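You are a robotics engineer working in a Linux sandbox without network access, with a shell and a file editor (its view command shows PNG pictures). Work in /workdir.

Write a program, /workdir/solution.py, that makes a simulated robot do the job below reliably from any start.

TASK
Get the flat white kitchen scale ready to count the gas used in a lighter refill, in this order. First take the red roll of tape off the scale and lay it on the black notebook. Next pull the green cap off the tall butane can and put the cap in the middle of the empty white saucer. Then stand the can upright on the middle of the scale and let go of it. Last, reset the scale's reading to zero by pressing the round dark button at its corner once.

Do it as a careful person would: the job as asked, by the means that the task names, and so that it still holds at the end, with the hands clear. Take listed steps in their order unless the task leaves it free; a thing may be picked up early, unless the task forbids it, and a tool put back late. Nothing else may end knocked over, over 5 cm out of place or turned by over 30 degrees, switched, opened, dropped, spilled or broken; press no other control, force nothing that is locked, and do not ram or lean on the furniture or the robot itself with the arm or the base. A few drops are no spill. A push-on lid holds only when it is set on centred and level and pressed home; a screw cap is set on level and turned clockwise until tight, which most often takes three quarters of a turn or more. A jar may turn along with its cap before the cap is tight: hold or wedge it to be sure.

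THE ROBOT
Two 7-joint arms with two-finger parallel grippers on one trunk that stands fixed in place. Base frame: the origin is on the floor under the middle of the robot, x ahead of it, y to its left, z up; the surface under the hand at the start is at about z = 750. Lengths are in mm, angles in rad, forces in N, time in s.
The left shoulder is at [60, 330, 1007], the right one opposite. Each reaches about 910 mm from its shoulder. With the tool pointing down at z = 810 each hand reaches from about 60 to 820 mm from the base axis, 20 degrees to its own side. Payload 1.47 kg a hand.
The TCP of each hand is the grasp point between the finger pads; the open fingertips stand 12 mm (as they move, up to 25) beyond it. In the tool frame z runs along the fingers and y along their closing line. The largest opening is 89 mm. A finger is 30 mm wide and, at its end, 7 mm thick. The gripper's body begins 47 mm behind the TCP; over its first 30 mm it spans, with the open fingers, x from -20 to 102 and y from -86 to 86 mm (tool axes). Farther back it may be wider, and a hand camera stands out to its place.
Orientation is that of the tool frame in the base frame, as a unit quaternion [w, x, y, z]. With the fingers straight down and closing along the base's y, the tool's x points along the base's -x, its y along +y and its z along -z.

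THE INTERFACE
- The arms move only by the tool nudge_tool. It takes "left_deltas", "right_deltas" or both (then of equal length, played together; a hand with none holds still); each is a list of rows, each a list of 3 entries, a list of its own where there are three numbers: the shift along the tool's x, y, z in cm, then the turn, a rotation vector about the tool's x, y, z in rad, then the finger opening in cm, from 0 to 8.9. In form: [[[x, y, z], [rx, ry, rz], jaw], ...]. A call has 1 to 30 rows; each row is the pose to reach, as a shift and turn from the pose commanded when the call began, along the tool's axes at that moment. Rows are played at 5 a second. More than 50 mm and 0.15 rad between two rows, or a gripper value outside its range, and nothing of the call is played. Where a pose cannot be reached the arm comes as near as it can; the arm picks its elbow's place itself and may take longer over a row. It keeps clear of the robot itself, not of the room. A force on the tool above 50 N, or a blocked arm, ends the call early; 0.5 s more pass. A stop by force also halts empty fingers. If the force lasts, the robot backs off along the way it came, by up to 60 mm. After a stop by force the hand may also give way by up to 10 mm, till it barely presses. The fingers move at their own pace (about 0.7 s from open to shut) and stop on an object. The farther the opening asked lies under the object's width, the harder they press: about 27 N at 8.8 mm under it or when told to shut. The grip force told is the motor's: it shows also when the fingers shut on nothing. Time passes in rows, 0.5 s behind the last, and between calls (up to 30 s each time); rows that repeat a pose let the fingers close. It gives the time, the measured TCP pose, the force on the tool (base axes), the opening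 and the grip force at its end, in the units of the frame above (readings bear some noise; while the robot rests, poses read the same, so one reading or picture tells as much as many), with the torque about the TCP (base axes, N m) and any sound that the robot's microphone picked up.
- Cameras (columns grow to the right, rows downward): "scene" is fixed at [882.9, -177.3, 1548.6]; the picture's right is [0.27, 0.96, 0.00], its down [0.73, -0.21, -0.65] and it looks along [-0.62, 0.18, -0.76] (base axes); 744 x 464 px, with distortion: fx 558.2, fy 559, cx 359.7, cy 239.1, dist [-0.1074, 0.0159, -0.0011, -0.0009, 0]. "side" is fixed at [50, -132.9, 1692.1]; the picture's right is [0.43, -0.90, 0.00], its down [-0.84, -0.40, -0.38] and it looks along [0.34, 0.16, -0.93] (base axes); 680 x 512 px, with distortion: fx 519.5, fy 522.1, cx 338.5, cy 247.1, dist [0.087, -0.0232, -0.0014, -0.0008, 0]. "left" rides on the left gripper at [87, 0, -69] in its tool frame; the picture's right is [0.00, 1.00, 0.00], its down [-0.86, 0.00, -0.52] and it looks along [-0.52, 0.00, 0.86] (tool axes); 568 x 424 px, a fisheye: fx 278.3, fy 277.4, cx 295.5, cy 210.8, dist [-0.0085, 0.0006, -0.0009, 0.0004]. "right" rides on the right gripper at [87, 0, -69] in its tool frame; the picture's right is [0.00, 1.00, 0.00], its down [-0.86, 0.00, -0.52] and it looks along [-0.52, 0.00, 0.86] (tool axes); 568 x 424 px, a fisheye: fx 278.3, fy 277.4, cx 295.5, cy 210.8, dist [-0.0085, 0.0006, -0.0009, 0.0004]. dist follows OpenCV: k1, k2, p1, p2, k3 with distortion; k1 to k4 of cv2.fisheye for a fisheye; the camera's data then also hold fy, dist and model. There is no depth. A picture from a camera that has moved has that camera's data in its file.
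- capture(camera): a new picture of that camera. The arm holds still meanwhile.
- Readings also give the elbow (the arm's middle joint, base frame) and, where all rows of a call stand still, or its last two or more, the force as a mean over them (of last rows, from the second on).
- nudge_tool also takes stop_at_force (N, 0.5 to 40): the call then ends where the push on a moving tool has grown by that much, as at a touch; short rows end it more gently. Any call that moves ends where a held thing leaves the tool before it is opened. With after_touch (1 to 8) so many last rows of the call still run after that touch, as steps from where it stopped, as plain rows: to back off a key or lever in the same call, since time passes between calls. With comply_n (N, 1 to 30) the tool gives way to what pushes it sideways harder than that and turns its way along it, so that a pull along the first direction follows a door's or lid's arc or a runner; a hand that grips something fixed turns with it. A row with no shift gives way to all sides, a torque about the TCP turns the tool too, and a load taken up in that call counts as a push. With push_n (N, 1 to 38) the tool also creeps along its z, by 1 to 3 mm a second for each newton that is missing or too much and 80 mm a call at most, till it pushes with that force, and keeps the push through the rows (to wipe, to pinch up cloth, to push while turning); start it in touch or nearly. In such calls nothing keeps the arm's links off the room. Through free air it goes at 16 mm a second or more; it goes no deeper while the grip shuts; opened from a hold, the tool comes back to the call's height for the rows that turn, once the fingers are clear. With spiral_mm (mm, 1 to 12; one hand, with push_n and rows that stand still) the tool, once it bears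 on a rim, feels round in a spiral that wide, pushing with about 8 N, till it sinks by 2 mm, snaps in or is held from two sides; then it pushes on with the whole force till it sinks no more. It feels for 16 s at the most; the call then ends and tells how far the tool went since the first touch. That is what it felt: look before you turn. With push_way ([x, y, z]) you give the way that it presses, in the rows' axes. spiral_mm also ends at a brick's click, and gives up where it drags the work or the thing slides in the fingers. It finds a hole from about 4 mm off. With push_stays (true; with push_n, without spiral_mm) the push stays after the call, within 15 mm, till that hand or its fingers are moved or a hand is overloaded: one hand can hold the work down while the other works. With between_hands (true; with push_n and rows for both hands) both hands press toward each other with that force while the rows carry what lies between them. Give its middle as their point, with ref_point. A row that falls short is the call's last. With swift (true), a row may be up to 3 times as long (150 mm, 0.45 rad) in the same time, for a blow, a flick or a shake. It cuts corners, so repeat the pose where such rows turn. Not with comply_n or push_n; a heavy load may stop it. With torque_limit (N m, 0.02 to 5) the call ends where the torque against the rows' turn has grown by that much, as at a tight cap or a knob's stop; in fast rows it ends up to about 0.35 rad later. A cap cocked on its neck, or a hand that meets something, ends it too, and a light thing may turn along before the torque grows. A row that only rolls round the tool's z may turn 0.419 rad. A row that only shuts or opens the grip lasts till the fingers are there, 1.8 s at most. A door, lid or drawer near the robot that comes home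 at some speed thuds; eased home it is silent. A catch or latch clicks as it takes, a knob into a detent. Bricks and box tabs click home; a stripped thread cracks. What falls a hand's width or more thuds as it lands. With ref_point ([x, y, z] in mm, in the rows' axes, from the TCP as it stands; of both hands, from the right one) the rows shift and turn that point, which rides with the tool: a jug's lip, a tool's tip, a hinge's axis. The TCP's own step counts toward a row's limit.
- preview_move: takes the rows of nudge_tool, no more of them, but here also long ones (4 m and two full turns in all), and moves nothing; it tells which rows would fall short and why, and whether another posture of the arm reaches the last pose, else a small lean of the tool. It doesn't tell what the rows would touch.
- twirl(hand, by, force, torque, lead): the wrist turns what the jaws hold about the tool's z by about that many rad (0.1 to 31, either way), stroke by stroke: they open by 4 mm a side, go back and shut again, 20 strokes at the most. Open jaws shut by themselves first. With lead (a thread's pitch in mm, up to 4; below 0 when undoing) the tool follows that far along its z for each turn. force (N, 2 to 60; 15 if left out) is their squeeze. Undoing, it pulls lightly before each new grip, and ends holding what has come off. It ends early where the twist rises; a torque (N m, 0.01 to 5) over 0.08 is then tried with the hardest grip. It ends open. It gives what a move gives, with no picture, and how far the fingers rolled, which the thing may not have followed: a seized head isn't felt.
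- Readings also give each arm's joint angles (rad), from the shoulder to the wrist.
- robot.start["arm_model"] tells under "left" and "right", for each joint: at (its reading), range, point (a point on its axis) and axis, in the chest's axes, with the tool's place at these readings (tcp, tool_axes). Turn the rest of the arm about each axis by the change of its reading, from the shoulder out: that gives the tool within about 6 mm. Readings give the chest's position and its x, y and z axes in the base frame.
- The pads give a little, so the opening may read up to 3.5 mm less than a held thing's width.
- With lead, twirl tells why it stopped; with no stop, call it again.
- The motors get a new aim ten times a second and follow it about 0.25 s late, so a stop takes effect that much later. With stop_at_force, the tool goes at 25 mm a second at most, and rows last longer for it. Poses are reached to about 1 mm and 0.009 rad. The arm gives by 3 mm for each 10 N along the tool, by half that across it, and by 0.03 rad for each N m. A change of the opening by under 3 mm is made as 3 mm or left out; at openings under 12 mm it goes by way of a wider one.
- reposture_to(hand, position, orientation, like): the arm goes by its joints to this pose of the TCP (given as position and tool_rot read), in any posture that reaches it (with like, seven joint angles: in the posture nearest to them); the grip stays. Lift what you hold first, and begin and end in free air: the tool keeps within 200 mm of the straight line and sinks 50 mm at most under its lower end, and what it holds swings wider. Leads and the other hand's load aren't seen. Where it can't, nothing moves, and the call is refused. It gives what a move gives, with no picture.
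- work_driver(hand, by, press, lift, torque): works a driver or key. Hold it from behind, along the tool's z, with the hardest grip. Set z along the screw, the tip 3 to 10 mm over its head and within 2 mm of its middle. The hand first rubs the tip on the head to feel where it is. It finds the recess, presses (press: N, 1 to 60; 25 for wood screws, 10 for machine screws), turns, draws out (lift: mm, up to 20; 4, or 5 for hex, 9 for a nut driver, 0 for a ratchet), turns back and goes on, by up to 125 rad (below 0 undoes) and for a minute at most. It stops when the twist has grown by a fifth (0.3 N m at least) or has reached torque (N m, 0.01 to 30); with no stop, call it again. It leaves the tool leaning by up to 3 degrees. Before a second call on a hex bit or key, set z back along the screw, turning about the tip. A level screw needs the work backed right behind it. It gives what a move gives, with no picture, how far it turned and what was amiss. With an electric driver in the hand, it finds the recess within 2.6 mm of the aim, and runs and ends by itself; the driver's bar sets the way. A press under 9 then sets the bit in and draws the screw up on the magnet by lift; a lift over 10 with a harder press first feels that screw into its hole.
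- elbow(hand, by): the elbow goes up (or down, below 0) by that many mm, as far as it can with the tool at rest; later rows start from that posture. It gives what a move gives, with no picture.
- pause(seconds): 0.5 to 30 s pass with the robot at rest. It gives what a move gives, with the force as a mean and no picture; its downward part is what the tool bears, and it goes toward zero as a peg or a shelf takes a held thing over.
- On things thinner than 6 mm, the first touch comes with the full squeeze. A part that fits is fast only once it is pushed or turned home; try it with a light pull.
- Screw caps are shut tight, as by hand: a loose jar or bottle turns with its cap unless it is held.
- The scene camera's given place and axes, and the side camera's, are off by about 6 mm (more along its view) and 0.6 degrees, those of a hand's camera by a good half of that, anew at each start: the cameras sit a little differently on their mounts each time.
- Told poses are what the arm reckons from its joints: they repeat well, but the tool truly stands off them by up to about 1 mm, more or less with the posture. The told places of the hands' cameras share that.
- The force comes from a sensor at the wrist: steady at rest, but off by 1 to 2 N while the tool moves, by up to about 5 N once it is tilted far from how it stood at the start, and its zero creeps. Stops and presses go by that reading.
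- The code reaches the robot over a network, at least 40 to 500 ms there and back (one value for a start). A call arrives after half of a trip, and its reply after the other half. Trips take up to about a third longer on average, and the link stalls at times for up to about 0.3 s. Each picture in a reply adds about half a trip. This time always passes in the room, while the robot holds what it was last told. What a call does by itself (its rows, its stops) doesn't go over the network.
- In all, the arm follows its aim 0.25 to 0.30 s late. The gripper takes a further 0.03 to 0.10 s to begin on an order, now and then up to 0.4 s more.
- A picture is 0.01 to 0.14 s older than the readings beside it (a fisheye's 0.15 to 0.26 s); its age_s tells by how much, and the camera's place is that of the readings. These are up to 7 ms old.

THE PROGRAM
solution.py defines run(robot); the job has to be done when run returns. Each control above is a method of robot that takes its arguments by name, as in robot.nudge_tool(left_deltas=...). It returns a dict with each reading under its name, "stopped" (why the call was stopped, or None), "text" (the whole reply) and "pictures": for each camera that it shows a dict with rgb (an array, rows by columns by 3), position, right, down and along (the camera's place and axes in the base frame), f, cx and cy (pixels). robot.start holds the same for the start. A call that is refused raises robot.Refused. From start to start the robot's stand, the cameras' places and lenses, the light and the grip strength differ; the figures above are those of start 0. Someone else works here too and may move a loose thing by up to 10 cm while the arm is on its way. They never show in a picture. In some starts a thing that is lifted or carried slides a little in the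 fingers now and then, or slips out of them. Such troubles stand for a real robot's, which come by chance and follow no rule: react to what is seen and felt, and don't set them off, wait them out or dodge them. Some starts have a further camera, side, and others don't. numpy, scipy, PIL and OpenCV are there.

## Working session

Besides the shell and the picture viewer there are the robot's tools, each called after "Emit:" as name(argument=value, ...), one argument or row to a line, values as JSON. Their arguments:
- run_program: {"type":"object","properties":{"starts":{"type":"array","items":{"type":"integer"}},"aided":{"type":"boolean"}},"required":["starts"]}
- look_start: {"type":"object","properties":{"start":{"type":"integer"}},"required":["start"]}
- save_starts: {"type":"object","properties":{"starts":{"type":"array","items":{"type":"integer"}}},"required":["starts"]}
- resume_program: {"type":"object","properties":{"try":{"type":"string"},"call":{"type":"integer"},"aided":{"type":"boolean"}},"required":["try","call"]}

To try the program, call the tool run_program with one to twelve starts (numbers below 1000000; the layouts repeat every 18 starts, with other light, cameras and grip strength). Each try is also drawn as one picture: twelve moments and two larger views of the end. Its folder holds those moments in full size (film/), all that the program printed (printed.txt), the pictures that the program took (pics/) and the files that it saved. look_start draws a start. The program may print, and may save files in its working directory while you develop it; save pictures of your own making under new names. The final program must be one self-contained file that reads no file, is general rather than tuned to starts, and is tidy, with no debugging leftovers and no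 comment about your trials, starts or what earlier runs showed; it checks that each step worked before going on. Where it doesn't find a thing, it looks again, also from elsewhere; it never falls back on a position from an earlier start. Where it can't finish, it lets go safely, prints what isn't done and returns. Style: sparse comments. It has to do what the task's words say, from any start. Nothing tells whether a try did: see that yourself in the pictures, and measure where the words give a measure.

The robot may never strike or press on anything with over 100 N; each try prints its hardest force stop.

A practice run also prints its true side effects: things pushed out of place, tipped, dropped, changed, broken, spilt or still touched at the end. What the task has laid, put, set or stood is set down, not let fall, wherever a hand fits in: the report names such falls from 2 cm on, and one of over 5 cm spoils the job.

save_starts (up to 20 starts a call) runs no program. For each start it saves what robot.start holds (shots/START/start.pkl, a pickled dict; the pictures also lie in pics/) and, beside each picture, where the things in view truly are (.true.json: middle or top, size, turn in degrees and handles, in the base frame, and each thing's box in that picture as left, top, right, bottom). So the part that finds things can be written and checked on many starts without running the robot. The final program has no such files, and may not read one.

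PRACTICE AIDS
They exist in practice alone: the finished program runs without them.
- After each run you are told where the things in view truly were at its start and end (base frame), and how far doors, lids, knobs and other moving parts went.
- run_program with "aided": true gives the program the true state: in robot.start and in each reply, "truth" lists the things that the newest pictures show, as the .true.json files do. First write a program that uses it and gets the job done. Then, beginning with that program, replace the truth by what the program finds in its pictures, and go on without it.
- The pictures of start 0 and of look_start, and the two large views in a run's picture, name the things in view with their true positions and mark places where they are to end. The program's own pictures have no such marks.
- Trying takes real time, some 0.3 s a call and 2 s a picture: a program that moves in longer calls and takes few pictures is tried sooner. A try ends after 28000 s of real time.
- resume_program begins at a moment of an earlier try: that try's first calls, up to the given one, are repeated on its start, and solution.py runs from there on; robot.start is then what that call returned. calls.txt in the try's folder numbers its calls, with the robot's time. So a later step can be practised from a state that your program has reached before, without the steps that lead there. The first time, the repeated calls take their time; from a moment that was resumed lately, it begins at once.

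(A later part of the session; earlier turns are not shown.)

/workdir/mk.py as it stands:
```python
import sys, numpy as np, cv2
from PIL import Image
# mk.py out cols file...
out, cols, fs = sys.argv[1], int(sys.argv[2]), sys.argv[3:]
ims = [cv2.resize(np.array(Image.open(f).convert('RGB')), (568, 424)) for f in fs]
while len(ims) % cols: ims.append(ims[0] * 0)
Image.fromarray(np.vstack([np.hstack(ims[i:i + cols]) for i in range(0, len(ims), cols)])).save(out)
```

```bash
cd /workdir && fs=""; for d in runs/018_start*; do fs="$fs $(ls $d/pics/*_right.png | tail -1)"; done; python mk.py v/a.png 4 $fs; ls runs/018_start109/pics/*.png | head -24; cat p3_task.py
```

```text
runs/018_start109/pics/000_left.png
runs/018_start109/pics/000_right.png
runs/018_start109/pics/000_scene.png
runs/018_start109/pics/000_side.png
runs/018_start109/pics/004_right.png
runs/018_start109/pics/005_right.png
runs/018_start109/pics/007_right.png
runs/018_start109/pics/010_right.png
runs/018_start109/pics/018_right.png
runs/018_start109/pics/019_right.png
runs/018_start109/pics/022_right.png
runs/018_start109/pics/024_right.png
runs/018_start109/pics/029_right.png
runs/018_start109/pics/030_right.png
runs/018_start109/pics/036_right.png
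runs/018_start109/pics/037_right.png
runs/018_start109/pics/039_right.png
runs/018_start109/pics/040_left.png
runs/018_start109/pics/042_scene.png
runs/018_start109/pics/046_right.png
runs/018_start109/pics/048_right.png
runs/018_start109/pics/050_right.png
runs/018_start109/pics/053_right.png
runs/018_start109/pics/055_right.png

# ---------------------------------------------------------------- the job

class Job:
    def __init__(self, robot):
        self.robot, readings = robot, dict(robot.start)
        self.left, self.right = Arm(robot, "left", readings), Arm(robot, "right", readings)
        self.cameras = [self.right, self.left] + [Camera(robot, name) for name in robot.start["pictures"]
                                                  if name not in ("left", "right")]
        self.seen, self.form, self.set_down, self.blocked = {}, {}, set(), []
        self.capped = True

    # ------------------------------------------------------------ finding things

    def floor(self, spot, margin=0):
        """Height of the surface under a place or, with a margin, of the highest one near it."""
        return TABLE + max((max(plate.floor, plate.height * (margin > 0)) for plate in (SCALE, BOOK, SAUCER)
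                            if plate.name in self.seen and plate.outside(self.seen[plate.name], spot) < margin),
                           default=0)

    def match(self, view, shape, near):
        if isinstance(shape, Plate):
            return view.fit(shape, near)
        loose = view.fit(shape, near, heights=(TABLE + 2, TABLE + 16), free_z=True)
        resting = view.fit(shape, loose[1], 25, (self.floor(loose[1]),))
        return loose if loose[0] > resting[0] + 0.08 and loose[1][2] > TABLE else resting

    def spot(self, view, shape):
        """The thing's pose in this view, or None; the last sighting of each thing is kept."""
        last = self.seen.get(shape.name)
        forms = (CAP, LYING_CAP) if isinstance(shape, Cap) else (shape,)
        for near in [None] if last is None else [last, None]:
            score, pose, form = max(((*self.match(view, form, near), form) for form in forms),
                                    key=lambda fit: fit[0] + 0.05 * (fit[2] is self.form.get(shape.name)))
            if score > MATCH - 0.1 * (near is not None and apart(pose, near) < 6):
                break
        else:
            return None
        if shape is SCALE and last is None:
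            pose = view.facing(pose)
        elif shape is SCALE and np.cos(pose[3] - last[3]) < 0:
            pose = pose + [0, 0, 0, np.pi]
        if pose is not None:
            self.seen[shape.name], self.form[shape.name] = pose, form
        return pose

    def search(self, arm, shape):
        """Look with this hand's camera, then with the others, then from other places."""
        for camera in sorted(self.cameras, key=lambda camera: camera is not arm):
            if self.spot(camera.look(), shape) is not None:
                return self.seen[shape.name]
        for free in (self.left, self.right):
            if free is not arm and free.holds() and free.tcp[2] - CAN_GRIP < TABLE + 10:
                free.let_go()
            if not free.holds():
                self.point_down(free)
                back = [*free.tcp[:2], max(free.tcp[2], HIGH)]
                free.move(back)
                for x, y in ((450, 330), (560, 160), (350, 160)):
                    free.move([x, y * free.side, HIGH + 50])
                    pose = self.spot(free.look(), shape)
                    if pose is not None:
                        break
                free.move(back)
                if pose is not None:
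                    return pose
        raise Stuck(f"the {shape.name} is not to be found")

    def in_hand(self, arm, shape, slack=(-14, 8)):
        """Pose of a thing between the fingers, or None."""
        expected = np.append(arm.seat(shape), np.radians(arm.heading) * (shape is LYING_CAP))
        heights = np.unique(np.maximum(expected[2] + np.arange(*slack, 2.0), TABLE - 4))
        score, pose = arm.look().fit(shape, expected, 14, heights, True)
        return pose if score > MATCH - 0.08 and pose[2] > TABLE - 9 else None

    def survey(self):
        views = [camera.view(self.robot.start["pictures"][camera.name]) for camera in self.cameras]
        for shape in (SCALE, BOOK, SAUCER, TAPE, CAPPED_CAN):
            if not any(self.spot(view, shape) is not None for view in views):
                self.search(self.right, shape)
        self.left.repose(self.lookout() + UP * 30, self.side_heading(self.seen["can"]))
        over = self.pan() + [-40, -130, 280]
        self.right.repose(over, self.right.bearing(over) + 135)

    def pan(self):
        return place(self.seen[SCALE.name], [*PAN, SCALE_HEIGHT])

    # ------------------------------------------------------------ finding ways

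    def lookout(self):
        """Where the left hand waits, with the scale and the saucer in view."""
        return np.append(self.pan()[:2] + [0, 280], HIGH)

    def park_left(self):
        self.travel(self.left, self.lookout(), self.side_heading(self.seen["can"]))

    def side_heading(self, spot):
        return self.right.bearing(spot) + 45

    def tall_things(self):
        """Points on the can, and on the right hand while that holds it."""
        angle, height = grid(np.arange(0, 6.2, 0.3), np.arange(20, 181, 20)).T
        points = place(self.seen["can"], np.c_[CAN_R * np.cos(angle), CAN_R * np.sin(angle), height])
        if self.right.dip > 45:
            return points
        hand = np.vstack([box((-15, 15), (-50, 50), (-47, 0)), box((-30, 100), (-70, 70), (-250, -60))])
        return np.vstack([points, self.right.tcp + hand @ self.right.axes.T])

    def free_heading(self, arm, tcp, along=None):
        """The heading that keeps a hand pointing down clear of the can, the rims and the button."""
        points = np.vstack([self.tall_things(), place(self.seen[SCALE.name], [[*BUTTON, 24]])]
                           + [place(self.seen[plate.name], plate.rim) for plate in (SCALE, BOOK, SAUCER)])
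        points = points[(points[:, 2] > tcp[2] - 22) & (np.linalg.norm(points[:, :2] - tcp[:2], axis=1) > 20)]
        headings = arm.heading + np.arange(-360, 361, 10) if along is None else along + np.arange(-720, 721, 180)

        def merit(heading):
            repeat = any(abs((heading - old + 90) % 180 - 90) < 35 for old in self.blocked)
            return min(clearance(points, tcp, heading), 28) - 0.05 * abs(heading - arm.heading) - 12 * repeat

        return max(headings[np.abs(headings - arm.bearing(tcp)) < 145], key=merit)

    def grip_pose(self, arm, name):
        """Where the hand has to be, and its heading, to take the tape or the cap from above."""
        pose, form = self.seen[name], self.form[name]
        tcp = np.append(pose[:2], max(pose[2] + form.grip, self.floor(pose, 25) + 19))
        return tcp, self.free_heading(arm, tcp, np.degrees(pose[3]) if form is LYING_CAP else None)

    def travel(self, arm, to, heading=None, step=35.0):
        """Move a hand that points down, over the top of the can if that stands in the way."""
        heading = arm.heading if heading is None else heading
        way, points = np.linspace([*arm.tcp, arm.heading], [*to, heading], 20), self.tall_things()
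        gaps = [clearance(points, p[:3], p[3]) for p in way]
        if min(gaps) < min(20, gaps[0] - 3, gaps[-1] - 3):
            arm.move([*arm.tcp[:2], max(arm.tcp[2], HIGH)], step=step)
            arm.move([*to[:2], max(to[2], HIGH)], heading, step=step)
        return arm.move(to, heading, 90, step)

    def point_down(self, arm):
        if arm.dip < 45:
            arm.move([*arm.tcp[:2], HIGH + 20], dip=90)

    # ------------------------------------------------------------ tape and cap

    def pick_up(self, arm, shape):
        self.point_down(arm)
        for _ in range(2 * TRIES):
            last = self.seen[shape.name]
            tcp, heading = self.grip_pose(arm, shape.name)
            if clearance(self.tall_things(), tcp, heading) < 4:
                return False
            self.travel(arm, tcp + UP * 45, heading)
            change = self.search(arm, shape) - last
            if np.linalg.norm(change[:3]) < 3 and abs(np.sin(change[3])) < 0.12:
                break
        else:
            return False
        self.set_down.discard(shape.name)
        form = self.form[shape.name]
        if not arm.move(self.grip_pose(arm, shape.name)[0], stop_at_force=6):
            self.blocked.append(arm.heading)
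        else:
            pose = self.in_hand(arm, form)
            # Tape that leans on an edge doesn't match from so near; the grip itself tells then.
            if (shape is TAPE if pose is None else apart(pose, arm.tcp) < 7) and arm.grip(form):
                arm.move([*arm.tcp[:2], CARRY + form.grip], step=10)
                self.blocked.clear()
                return True
        arm.let_go()
        return False

    def put_down(self, arm, plate):
        shape = arm.load
        offset = -UP * shape.grip
        for _ in range(2 * TRIES):
            to = np.append(self.seen[plate.name][:2], CARRY + 2) - offset
            if arm.holds():
                self.travel(arm, to, self.free_heading(arm, to), 25)
            if not arm.holds():
                break
            goal, held = self.search(arm, plate), self.in_hand(arm, shape)
            if held is not None:
                offset = held[:3] - arm.tcp
            if apart(arm.tcp + offset, goal) < 2.5:
                break
        if arm.let_go():
            self.set_down.add(shape.name)
        self.seen[shape.name] = np.append(arm.tcp[:2], [self.floor(arm.tcp), 0])
        arm.shift(UP * np.clip(HIGH - arm.tcp[2], 0, 70))

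    def lies_on(self, arm, shape, plate, slack):
        off = apart(self.search(arm, plate), self.search(arm, shape))
        return off < slack and shape.name in self.set_down

    def move_tape(self, slack=14):
        for _ in range(2 * TRIES):
            if self.lies_on(self.right, TAPE, BOOK, slack):
                return
            if self.pick_up(self.right, TAPE):
                self.put_down(self.right, BOOK)
        raise Stuck("the tape could not be laid on the notebook")

    def move_cap(self, slack=8):
        for _ in range(2 * TRIES):
            if not self.capped and CAP.name not in self.set_down and self.right.holds():
                self.capped = self.in_hand(self.right, OPEN_TOP, (-42, 30)) is None
            if self.capped:
                holding = self.pull_cap()
            elif self.lies_on(self.left, CAP, SAUCER, slack):
                self.park_left()
                return
            else:
                self.make_room()
                holding = self.pick_up(self.left, CAP)
            if holding:
                self.put_down(self.left, SAUCER)
        raise Stuck("the cap could not be put in the saucer")

    def pull_cap(self):
        """The right hand holds the can while the left pulls; True if the left then has the cap."""
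        left = self.left
        if not self.right.holds():
            self.park_left()
            self.grasp_can()
        self.held_can()
        can = self.seen["can"]
        beyond = apart(can, left.shoulder) - REACH_HIGH
        if beyond > 0:
            self.carry_can(can[:3] + toward(can, self.pan(), 1.3 * beyond + 35))
        grip = self.seen["can"][:3] + UP * (CAN_RIM + CAP.grip)
        self.travel(left, grip + UP * 66, self.right.heading)
        if left.move(grip + UP * 40) and left.move(grip, stop_at_force=6) and left.grip(CAP):
            left.move(grip + UP * 24, step=4)
            left.move(grip + UP * 50, step=13)
            self.capped = self.in_hand(self.right, OPEN_TOP, (-42, 30)) is None
            if not self.capped:
                self.form[CAP.name] = CAP
                left.shift(toward(left.tcp, self.seen[SAUCER.name], 90), step=25)
                return True
        left.let_go()
        return False

    def make_room(self):
        """Bring a stray cap within the left hand's reach, or take the can out of its way."""
        right, cap, can = self.right, self.seen[CAP.name], self.seen["can"]
        if apart(cap, self.left.shoulder) > REACH_LOW:
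            self.park_left()
            if right.holds():
                right.let_go()
            if self.pick_up(right, CAP):
                self.put_down(right, SCALE)
                self.travel(right, self.pan() + [0, -230, 260])
        elif clearance(self.tall_things(), *self.grip_pose(self.left, CAP.name)) < 15:
            def merit(goal):
                wrist = goal - 300 * level_way(self.side_heading(goal))
                return (min(off_line(cap, goal, wrist), 190) - 0.1 * apart(goal, can)
                        + 10 * min(off_line(cap, can, goal) - 70, 0))

            self.park_left()
            if not right.holds():
                self.grasp_can()
            goals = can[:3] + grid(np.arange(-220, 121, 20), np.arange(-60, 121, 20), [0])
            self.carry_can(max((g for g in goals if 480 < apart(g, right.shoulder) < 780), key=merit))

    # ------------------------------------------------------------ can

    def held_can(self):
        can = self.in_hand(self.right, CAPPED_TOP if self.capped else OPEN_TOP, (-42, 30))
        if can is None or not self.right.holds():
            return None
        self.seen["can"] = can
        return can

    def grasp_can(self):
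        """Take the can from the side, in short stages with a look before each."""
        arm = self.right
        whole, top = (CAPPED_CAN, CAPPED_TOP) if self.capped else (OPEN_CAN, OPEN_TOP)
        for _ in range(TRIES):
            can = self.search(arm, whole)
            heading = self.side_heading(can)
            back = -level_way(heading)
            stage = can[:3] + UP * (CAN_GRIP + 100) + back * 140
            if arm.dip > 45:
                arm.move([*(arm.tcp + stage)[:2] / 2, HIGH], heading)
            arm.move(stage, heading, SIDE_DIP)
            for gap, slack in ((100, 30), (50, 8), (-CAN_DEPTH, 5)):
                last, can = can, self.spot(arm.look(), whole)
                guard = {"stop_at_force": 5} if gap < 0 else {}
                if can is None or apart(can, last) > slack:
                    break
                if not arm.move(can[:3] + UP * CAN_GRIP + back * gap, **guard):
                    break
            else:
                can = self.in_hand(arm, top)
                if can is not None and apart(can, arm.seat(top)) < 9 and arm.grip(whole):
                    return
            if apart(arm.tcp, stage) > 20:
                arm.let_go()
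        raise Stuck("the can could not be gripped")

    def carry_can(self, goal):
        """Carry the can low in short steps, making up for any sliding; None if it is lost."""
        arm = self.right
        for _ in range(90):
            can = self.held_can()
            if can is None:
                return None
            slid, level = can[:3] - arm.seat(arm.load), self.floor(can, CAN_R + 16) + 8
            on_edge = abs(SCALE.outside(self.seen[SCALE.name], can)) < CAN_R
            if np.linalg.norm(slid) > 14 and can[2] < self.floor(can) + 4 and not on_edge:
                arm.set_jaw(OPEN)
                arm.shift(slid, stop_at_force=5)
                arm.grip(arm.load)
            elif can[2] < level - 3:
                arm.shift(UP * (level - can[2]), step=10)
            elif apart(can, goal) > 2:
                to = arm.tcp + toward(can, goal, 10)
                arm.move(to, self.side_heading(to), step=12)
            else:
                return can
        return None

    def stand_can(self):
        arm = self.right
        for _ in range(TRIES):
            self.search(self.left, SCALE)
            if not arm.holds():
                if apart(self.search(arm, OPEN_CAN), self.pan()) < 9:
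                    return
                self.grasp_can()
            for _ in range(TRIES):
                can = self.carry_can(self.pan())
                self.search(self.left, SCALE)
                if can is None or apart(can, self.pan()) < 4:
                    break
            if can is None and arm.holds():
                # Held askew: it rights itself when set down on the level pan.
                arm.move([*arm.tcp[:2], CARRY + CAN_GRIP + 35], step=10)
                arm.move([*self.pan()[:2], arm.tcp[2]], self.side_heading(self.pan()), step=12)
            arm.let_go()
        raise Stuck("the can could not be stood on the scale")

    def recheck(self):
        self.point_down(self.right)
        self.move_tape(25)
        self.move_cap(18)

    # ------------------------------------------------------------ button

    def button(self):
        return place(self.seen[SCALE.name], [*BUTTON, SCALE_HEIGHT])

    def reads_zero(self):
        """Read the display, from other places too if need be; None if it stays illegible."""
        arm = self.right
        for offset in ([0, 0, 200], [50, -40, 230], [0, 60, 260]):
            self.travel(arm, place(self.seen[SCALE.name], np.add([*BUTTON, 0], offset)))
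            self.robot.pause(seconds=2)
            view = arm.look()
            scale = self.spot(view, SCALE)
            zero = None if scale is None else view.shows_zero(scale)
            if zero is not None:
                return zero
        return None

    def aim_at_button(self):
        """Bring the shut fingertips 10 mm over the button."""
        arm = self.right
        for height in (170, 60) + (60,) * TRIES:
            self.seen["can"] = np.append(self.pan(), 0)
            tcp = self.button() + UP * (BUTTON_HEIGHT + tip_reach(0))
            self.travel(arm, tcp + UP * height, self.free_heading(arm, tcp))
            view = arm.look()
            if self.spot(view, SCALE) is None:
                self.search(self.left, SCALE)
            score, button = view.fit(KEY, np.append(self.button(), 0), 10, (TABLE + SCALE_HEIGHT,))
            if height < 100 and score > MATCH and apart(button, arm.tcp) < 5:
                return arm.move([*button[:2], tcp[2] + 10])
        return False

    def tare(self):
        arm = self.right
        arm.set_jaw(0)
        for force in (8, 18, 32):
            if not self.aim_at_button():
                raise Stuck("the button could not be reached")
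            clicked = arm.press(20 + force / 2, force)
            zero = self.reads_zero()
            if clicked and not zero:
                zero = self.reads_zero()
            if zero:
                return
            if clicked or zero is None:
                raise Stuck("the button was pressed, but the display was not seen to read zero")
        raise Stuck("the button does not give")

    def give_up(self):
        for arm in (self.left, self.right):
            if arm.load is not None or arm.tcp[2] < HIGH - 60:
                try:
                    arm.let_go()
                except self.robot.Refused as refusal:
                    print(f"The {arm.name} hand could not be cleared: {refusal}")


def run(robot):
    job = Job(robot)
    steps = [("find the things", job.survey),
             ("lay the tape on the notebook", job.move_tape),
             ("put the cap in the saucer", job.move_cap),
             ("stand the can on the scale", job.stand_can),
             ("check the tape and the cap", job.recheck),
             ("zero the scale", job.tare)]
    for index, (_, step) in enumerate(steps):
        try:
            step()
        except (Stuck, robot.Refused) as trouble:
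            job.give_up()
            print(f"Stopped: {trouble}. Not done:", "; ".join(name for name, _ in steps[index:]))
            return
    print("Done: the scale bears the open can and reads zero.")
```

View /workdir/v/a.png

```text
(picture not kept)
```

```bash
cd /workdir && d=runs/018_start109/pics; python mk.py v/a.png 4 $d/005_right.png $d/007_right.png $d/010_right.png $d/018_right.png $d/019_right.png $d/022_right.png $d/024_right.png $d/029_right.png $d/030_right.png $d/036_right.png $d/037_right.png $d/042_scene.png; for s in 100 101 102 103 104 105 106 107 108 109 110 111; do echo -n "$s "; awk '{printf "%s", substr($4,1,1)}' runs/018_start$s/calls.txt; echo; done
```

```text
100 rrccncncnnnccnnnnccnccccnncncncncncnnnnnncnnccnccnnnnccnccncncncncncncncncncncncncncncncncncncncncncncnccnnnnccnccccnnncncnnnpc
101 rrccncncnnnccnccnnnnccncccnncncncncncnnnnnncnnccnccnnnnccnccncncncncncncncncncncncncncncncncncncncncncncnccnnnnccnccccnnncncnnnpc
102 rrccncncnnnccnnnnccncccnncncncncncnnnnnncnnccnccnnnnccnccncncncncncncncncncncncncncncncncncncncncncncnccnnnnccnccccnnncncnnnpc
103 rrccncncnnnccnnnnccncccnncncncncncnnnnnncnnccnccnnnnccnccncncncncncncncncncncncncncncncncncncncncncnccnnnnccnccccnnncncnnnpc
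104 rrccncncnnnccnnnnccncccnncncncncncnnnnnncnnccnnnnccnccncncncncncncncncncncncncncncncncncncncncncncnccnnnnccnccccnnncncnnnpc
105 rrccncncnnnccnnnnccncccnncncncncncnnnnnncnnccnnnnccnccncncncncncncncncncncncncncncncncncncncncncncnccnnnnccnccccnnncncnnnpc
106 rrccncncnnnccnnnnccncccnncncncncncnnnnnncnnccnnnnccnccncncncncncncncncncncncncncncncncncncncncncnccnnnnccnccccnnncncnnnpc
107 rrccncncnnnccnnnnccncccnncncncncncnnnnnncnnccnnnnccnccncncncncncncncncncncncncncncncncncncncncncncncnccnnnnccnccccnnncncnnnpc
108 rrccncncnnnccnnnnccncccnncncncncncnnnnnncnnccnnnnccnccncncncncncncncncncncncncncncncncncncncncncnccnnnnccnccccnnncncnnnpc
109 rrccncncnnnnnnccncncnnnccnnnnccncccnncncncncncnnnnnncnnccnccnnnnccnccncncncncncncncncncncncncncncncncncncncncncncncncnccnnnnccnccccnnncncnnnpc
110 rrccncncncnnnccnccnnnnccncccnncncncncncnnnnnncnnccnccnnnnccnccncncncncncncncncncncncncncncncncncncncncncncnccnnnnccnccccnnncncnnnpc
111 rrccncncnnnccnccnnnnccncccnncncncncncnnnnnncnnccnccnnnnccnccncncncncncncncncncncncncncncncncncncncncncncnccnnnnccnccccnnncncnnnpc
```

View /workdir/v/a.png

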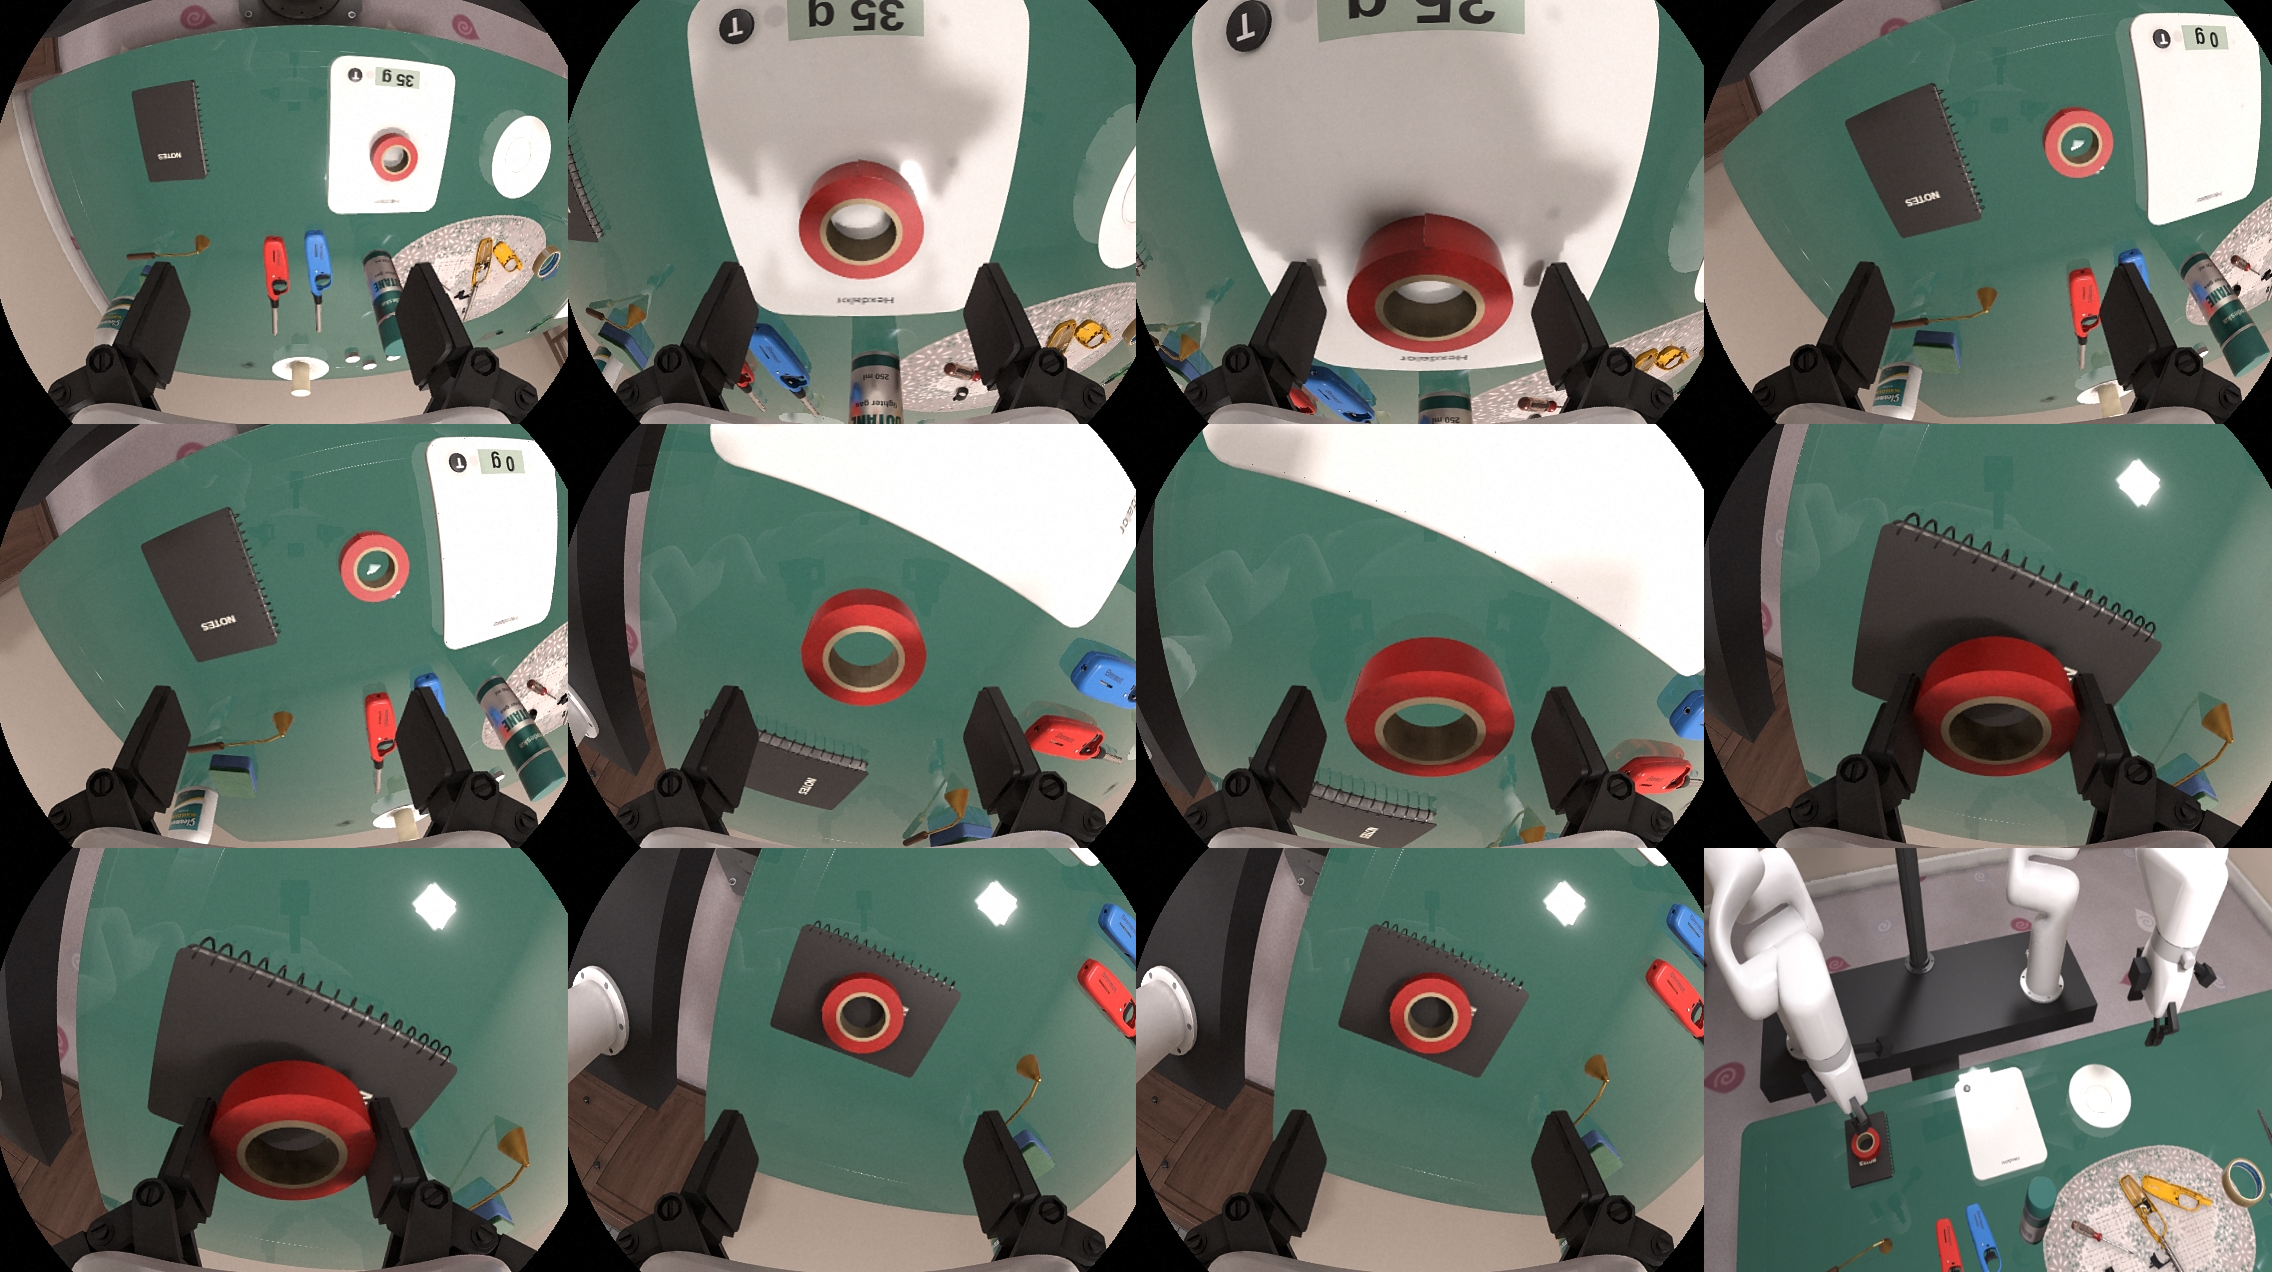

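```bash
cd /workdir && a=$(ls runs/018_start110/pics/*_right.png | sed -n '3,6p;8p;10p'); b=$(ls runs/018_start101/pics/*_right.png | sed -n '5p;7p;9p'); c=$(ls runs/018_start111/pics/*_right.png | sed -n '5p;7p;9p'); echo $a $b $c; python mk.py v/a.png 3 $a $b $c; python -m pyflakes solution.py 2>&1 | head; grep -nE "truth|open\(|pickle|imwrite|\.save\(|start [0-9]" solution.py; grep -n "#" solution.py | grep -v -- "-----" 
```

```text
runs/018_start110/pics/005_right.png runs/018_start110/pics/008_right.png runs/018_start110/pics/010_right.png runs/018_start110/pics/013_right.png runs/018_start110/pics/019_right.png runs/018_start110/pics/022_right.png runs/018_start101/pics/010_right.png runs/018_start101/pics/016_right.png runs/018_start101/pics/020_right.png runs/018_start111/pics/010_right.png runs/018_start111/pics/016_right.png runs/018_start111/pics/019_right.png
python3.13: No module named pyflakes
706:            # Tape that leans on an edge doesn't match from so near; the grip itself tells then.
879:                # Held askew: it rights itself when set down on the level pan.
```

View /workdir/v/a.png

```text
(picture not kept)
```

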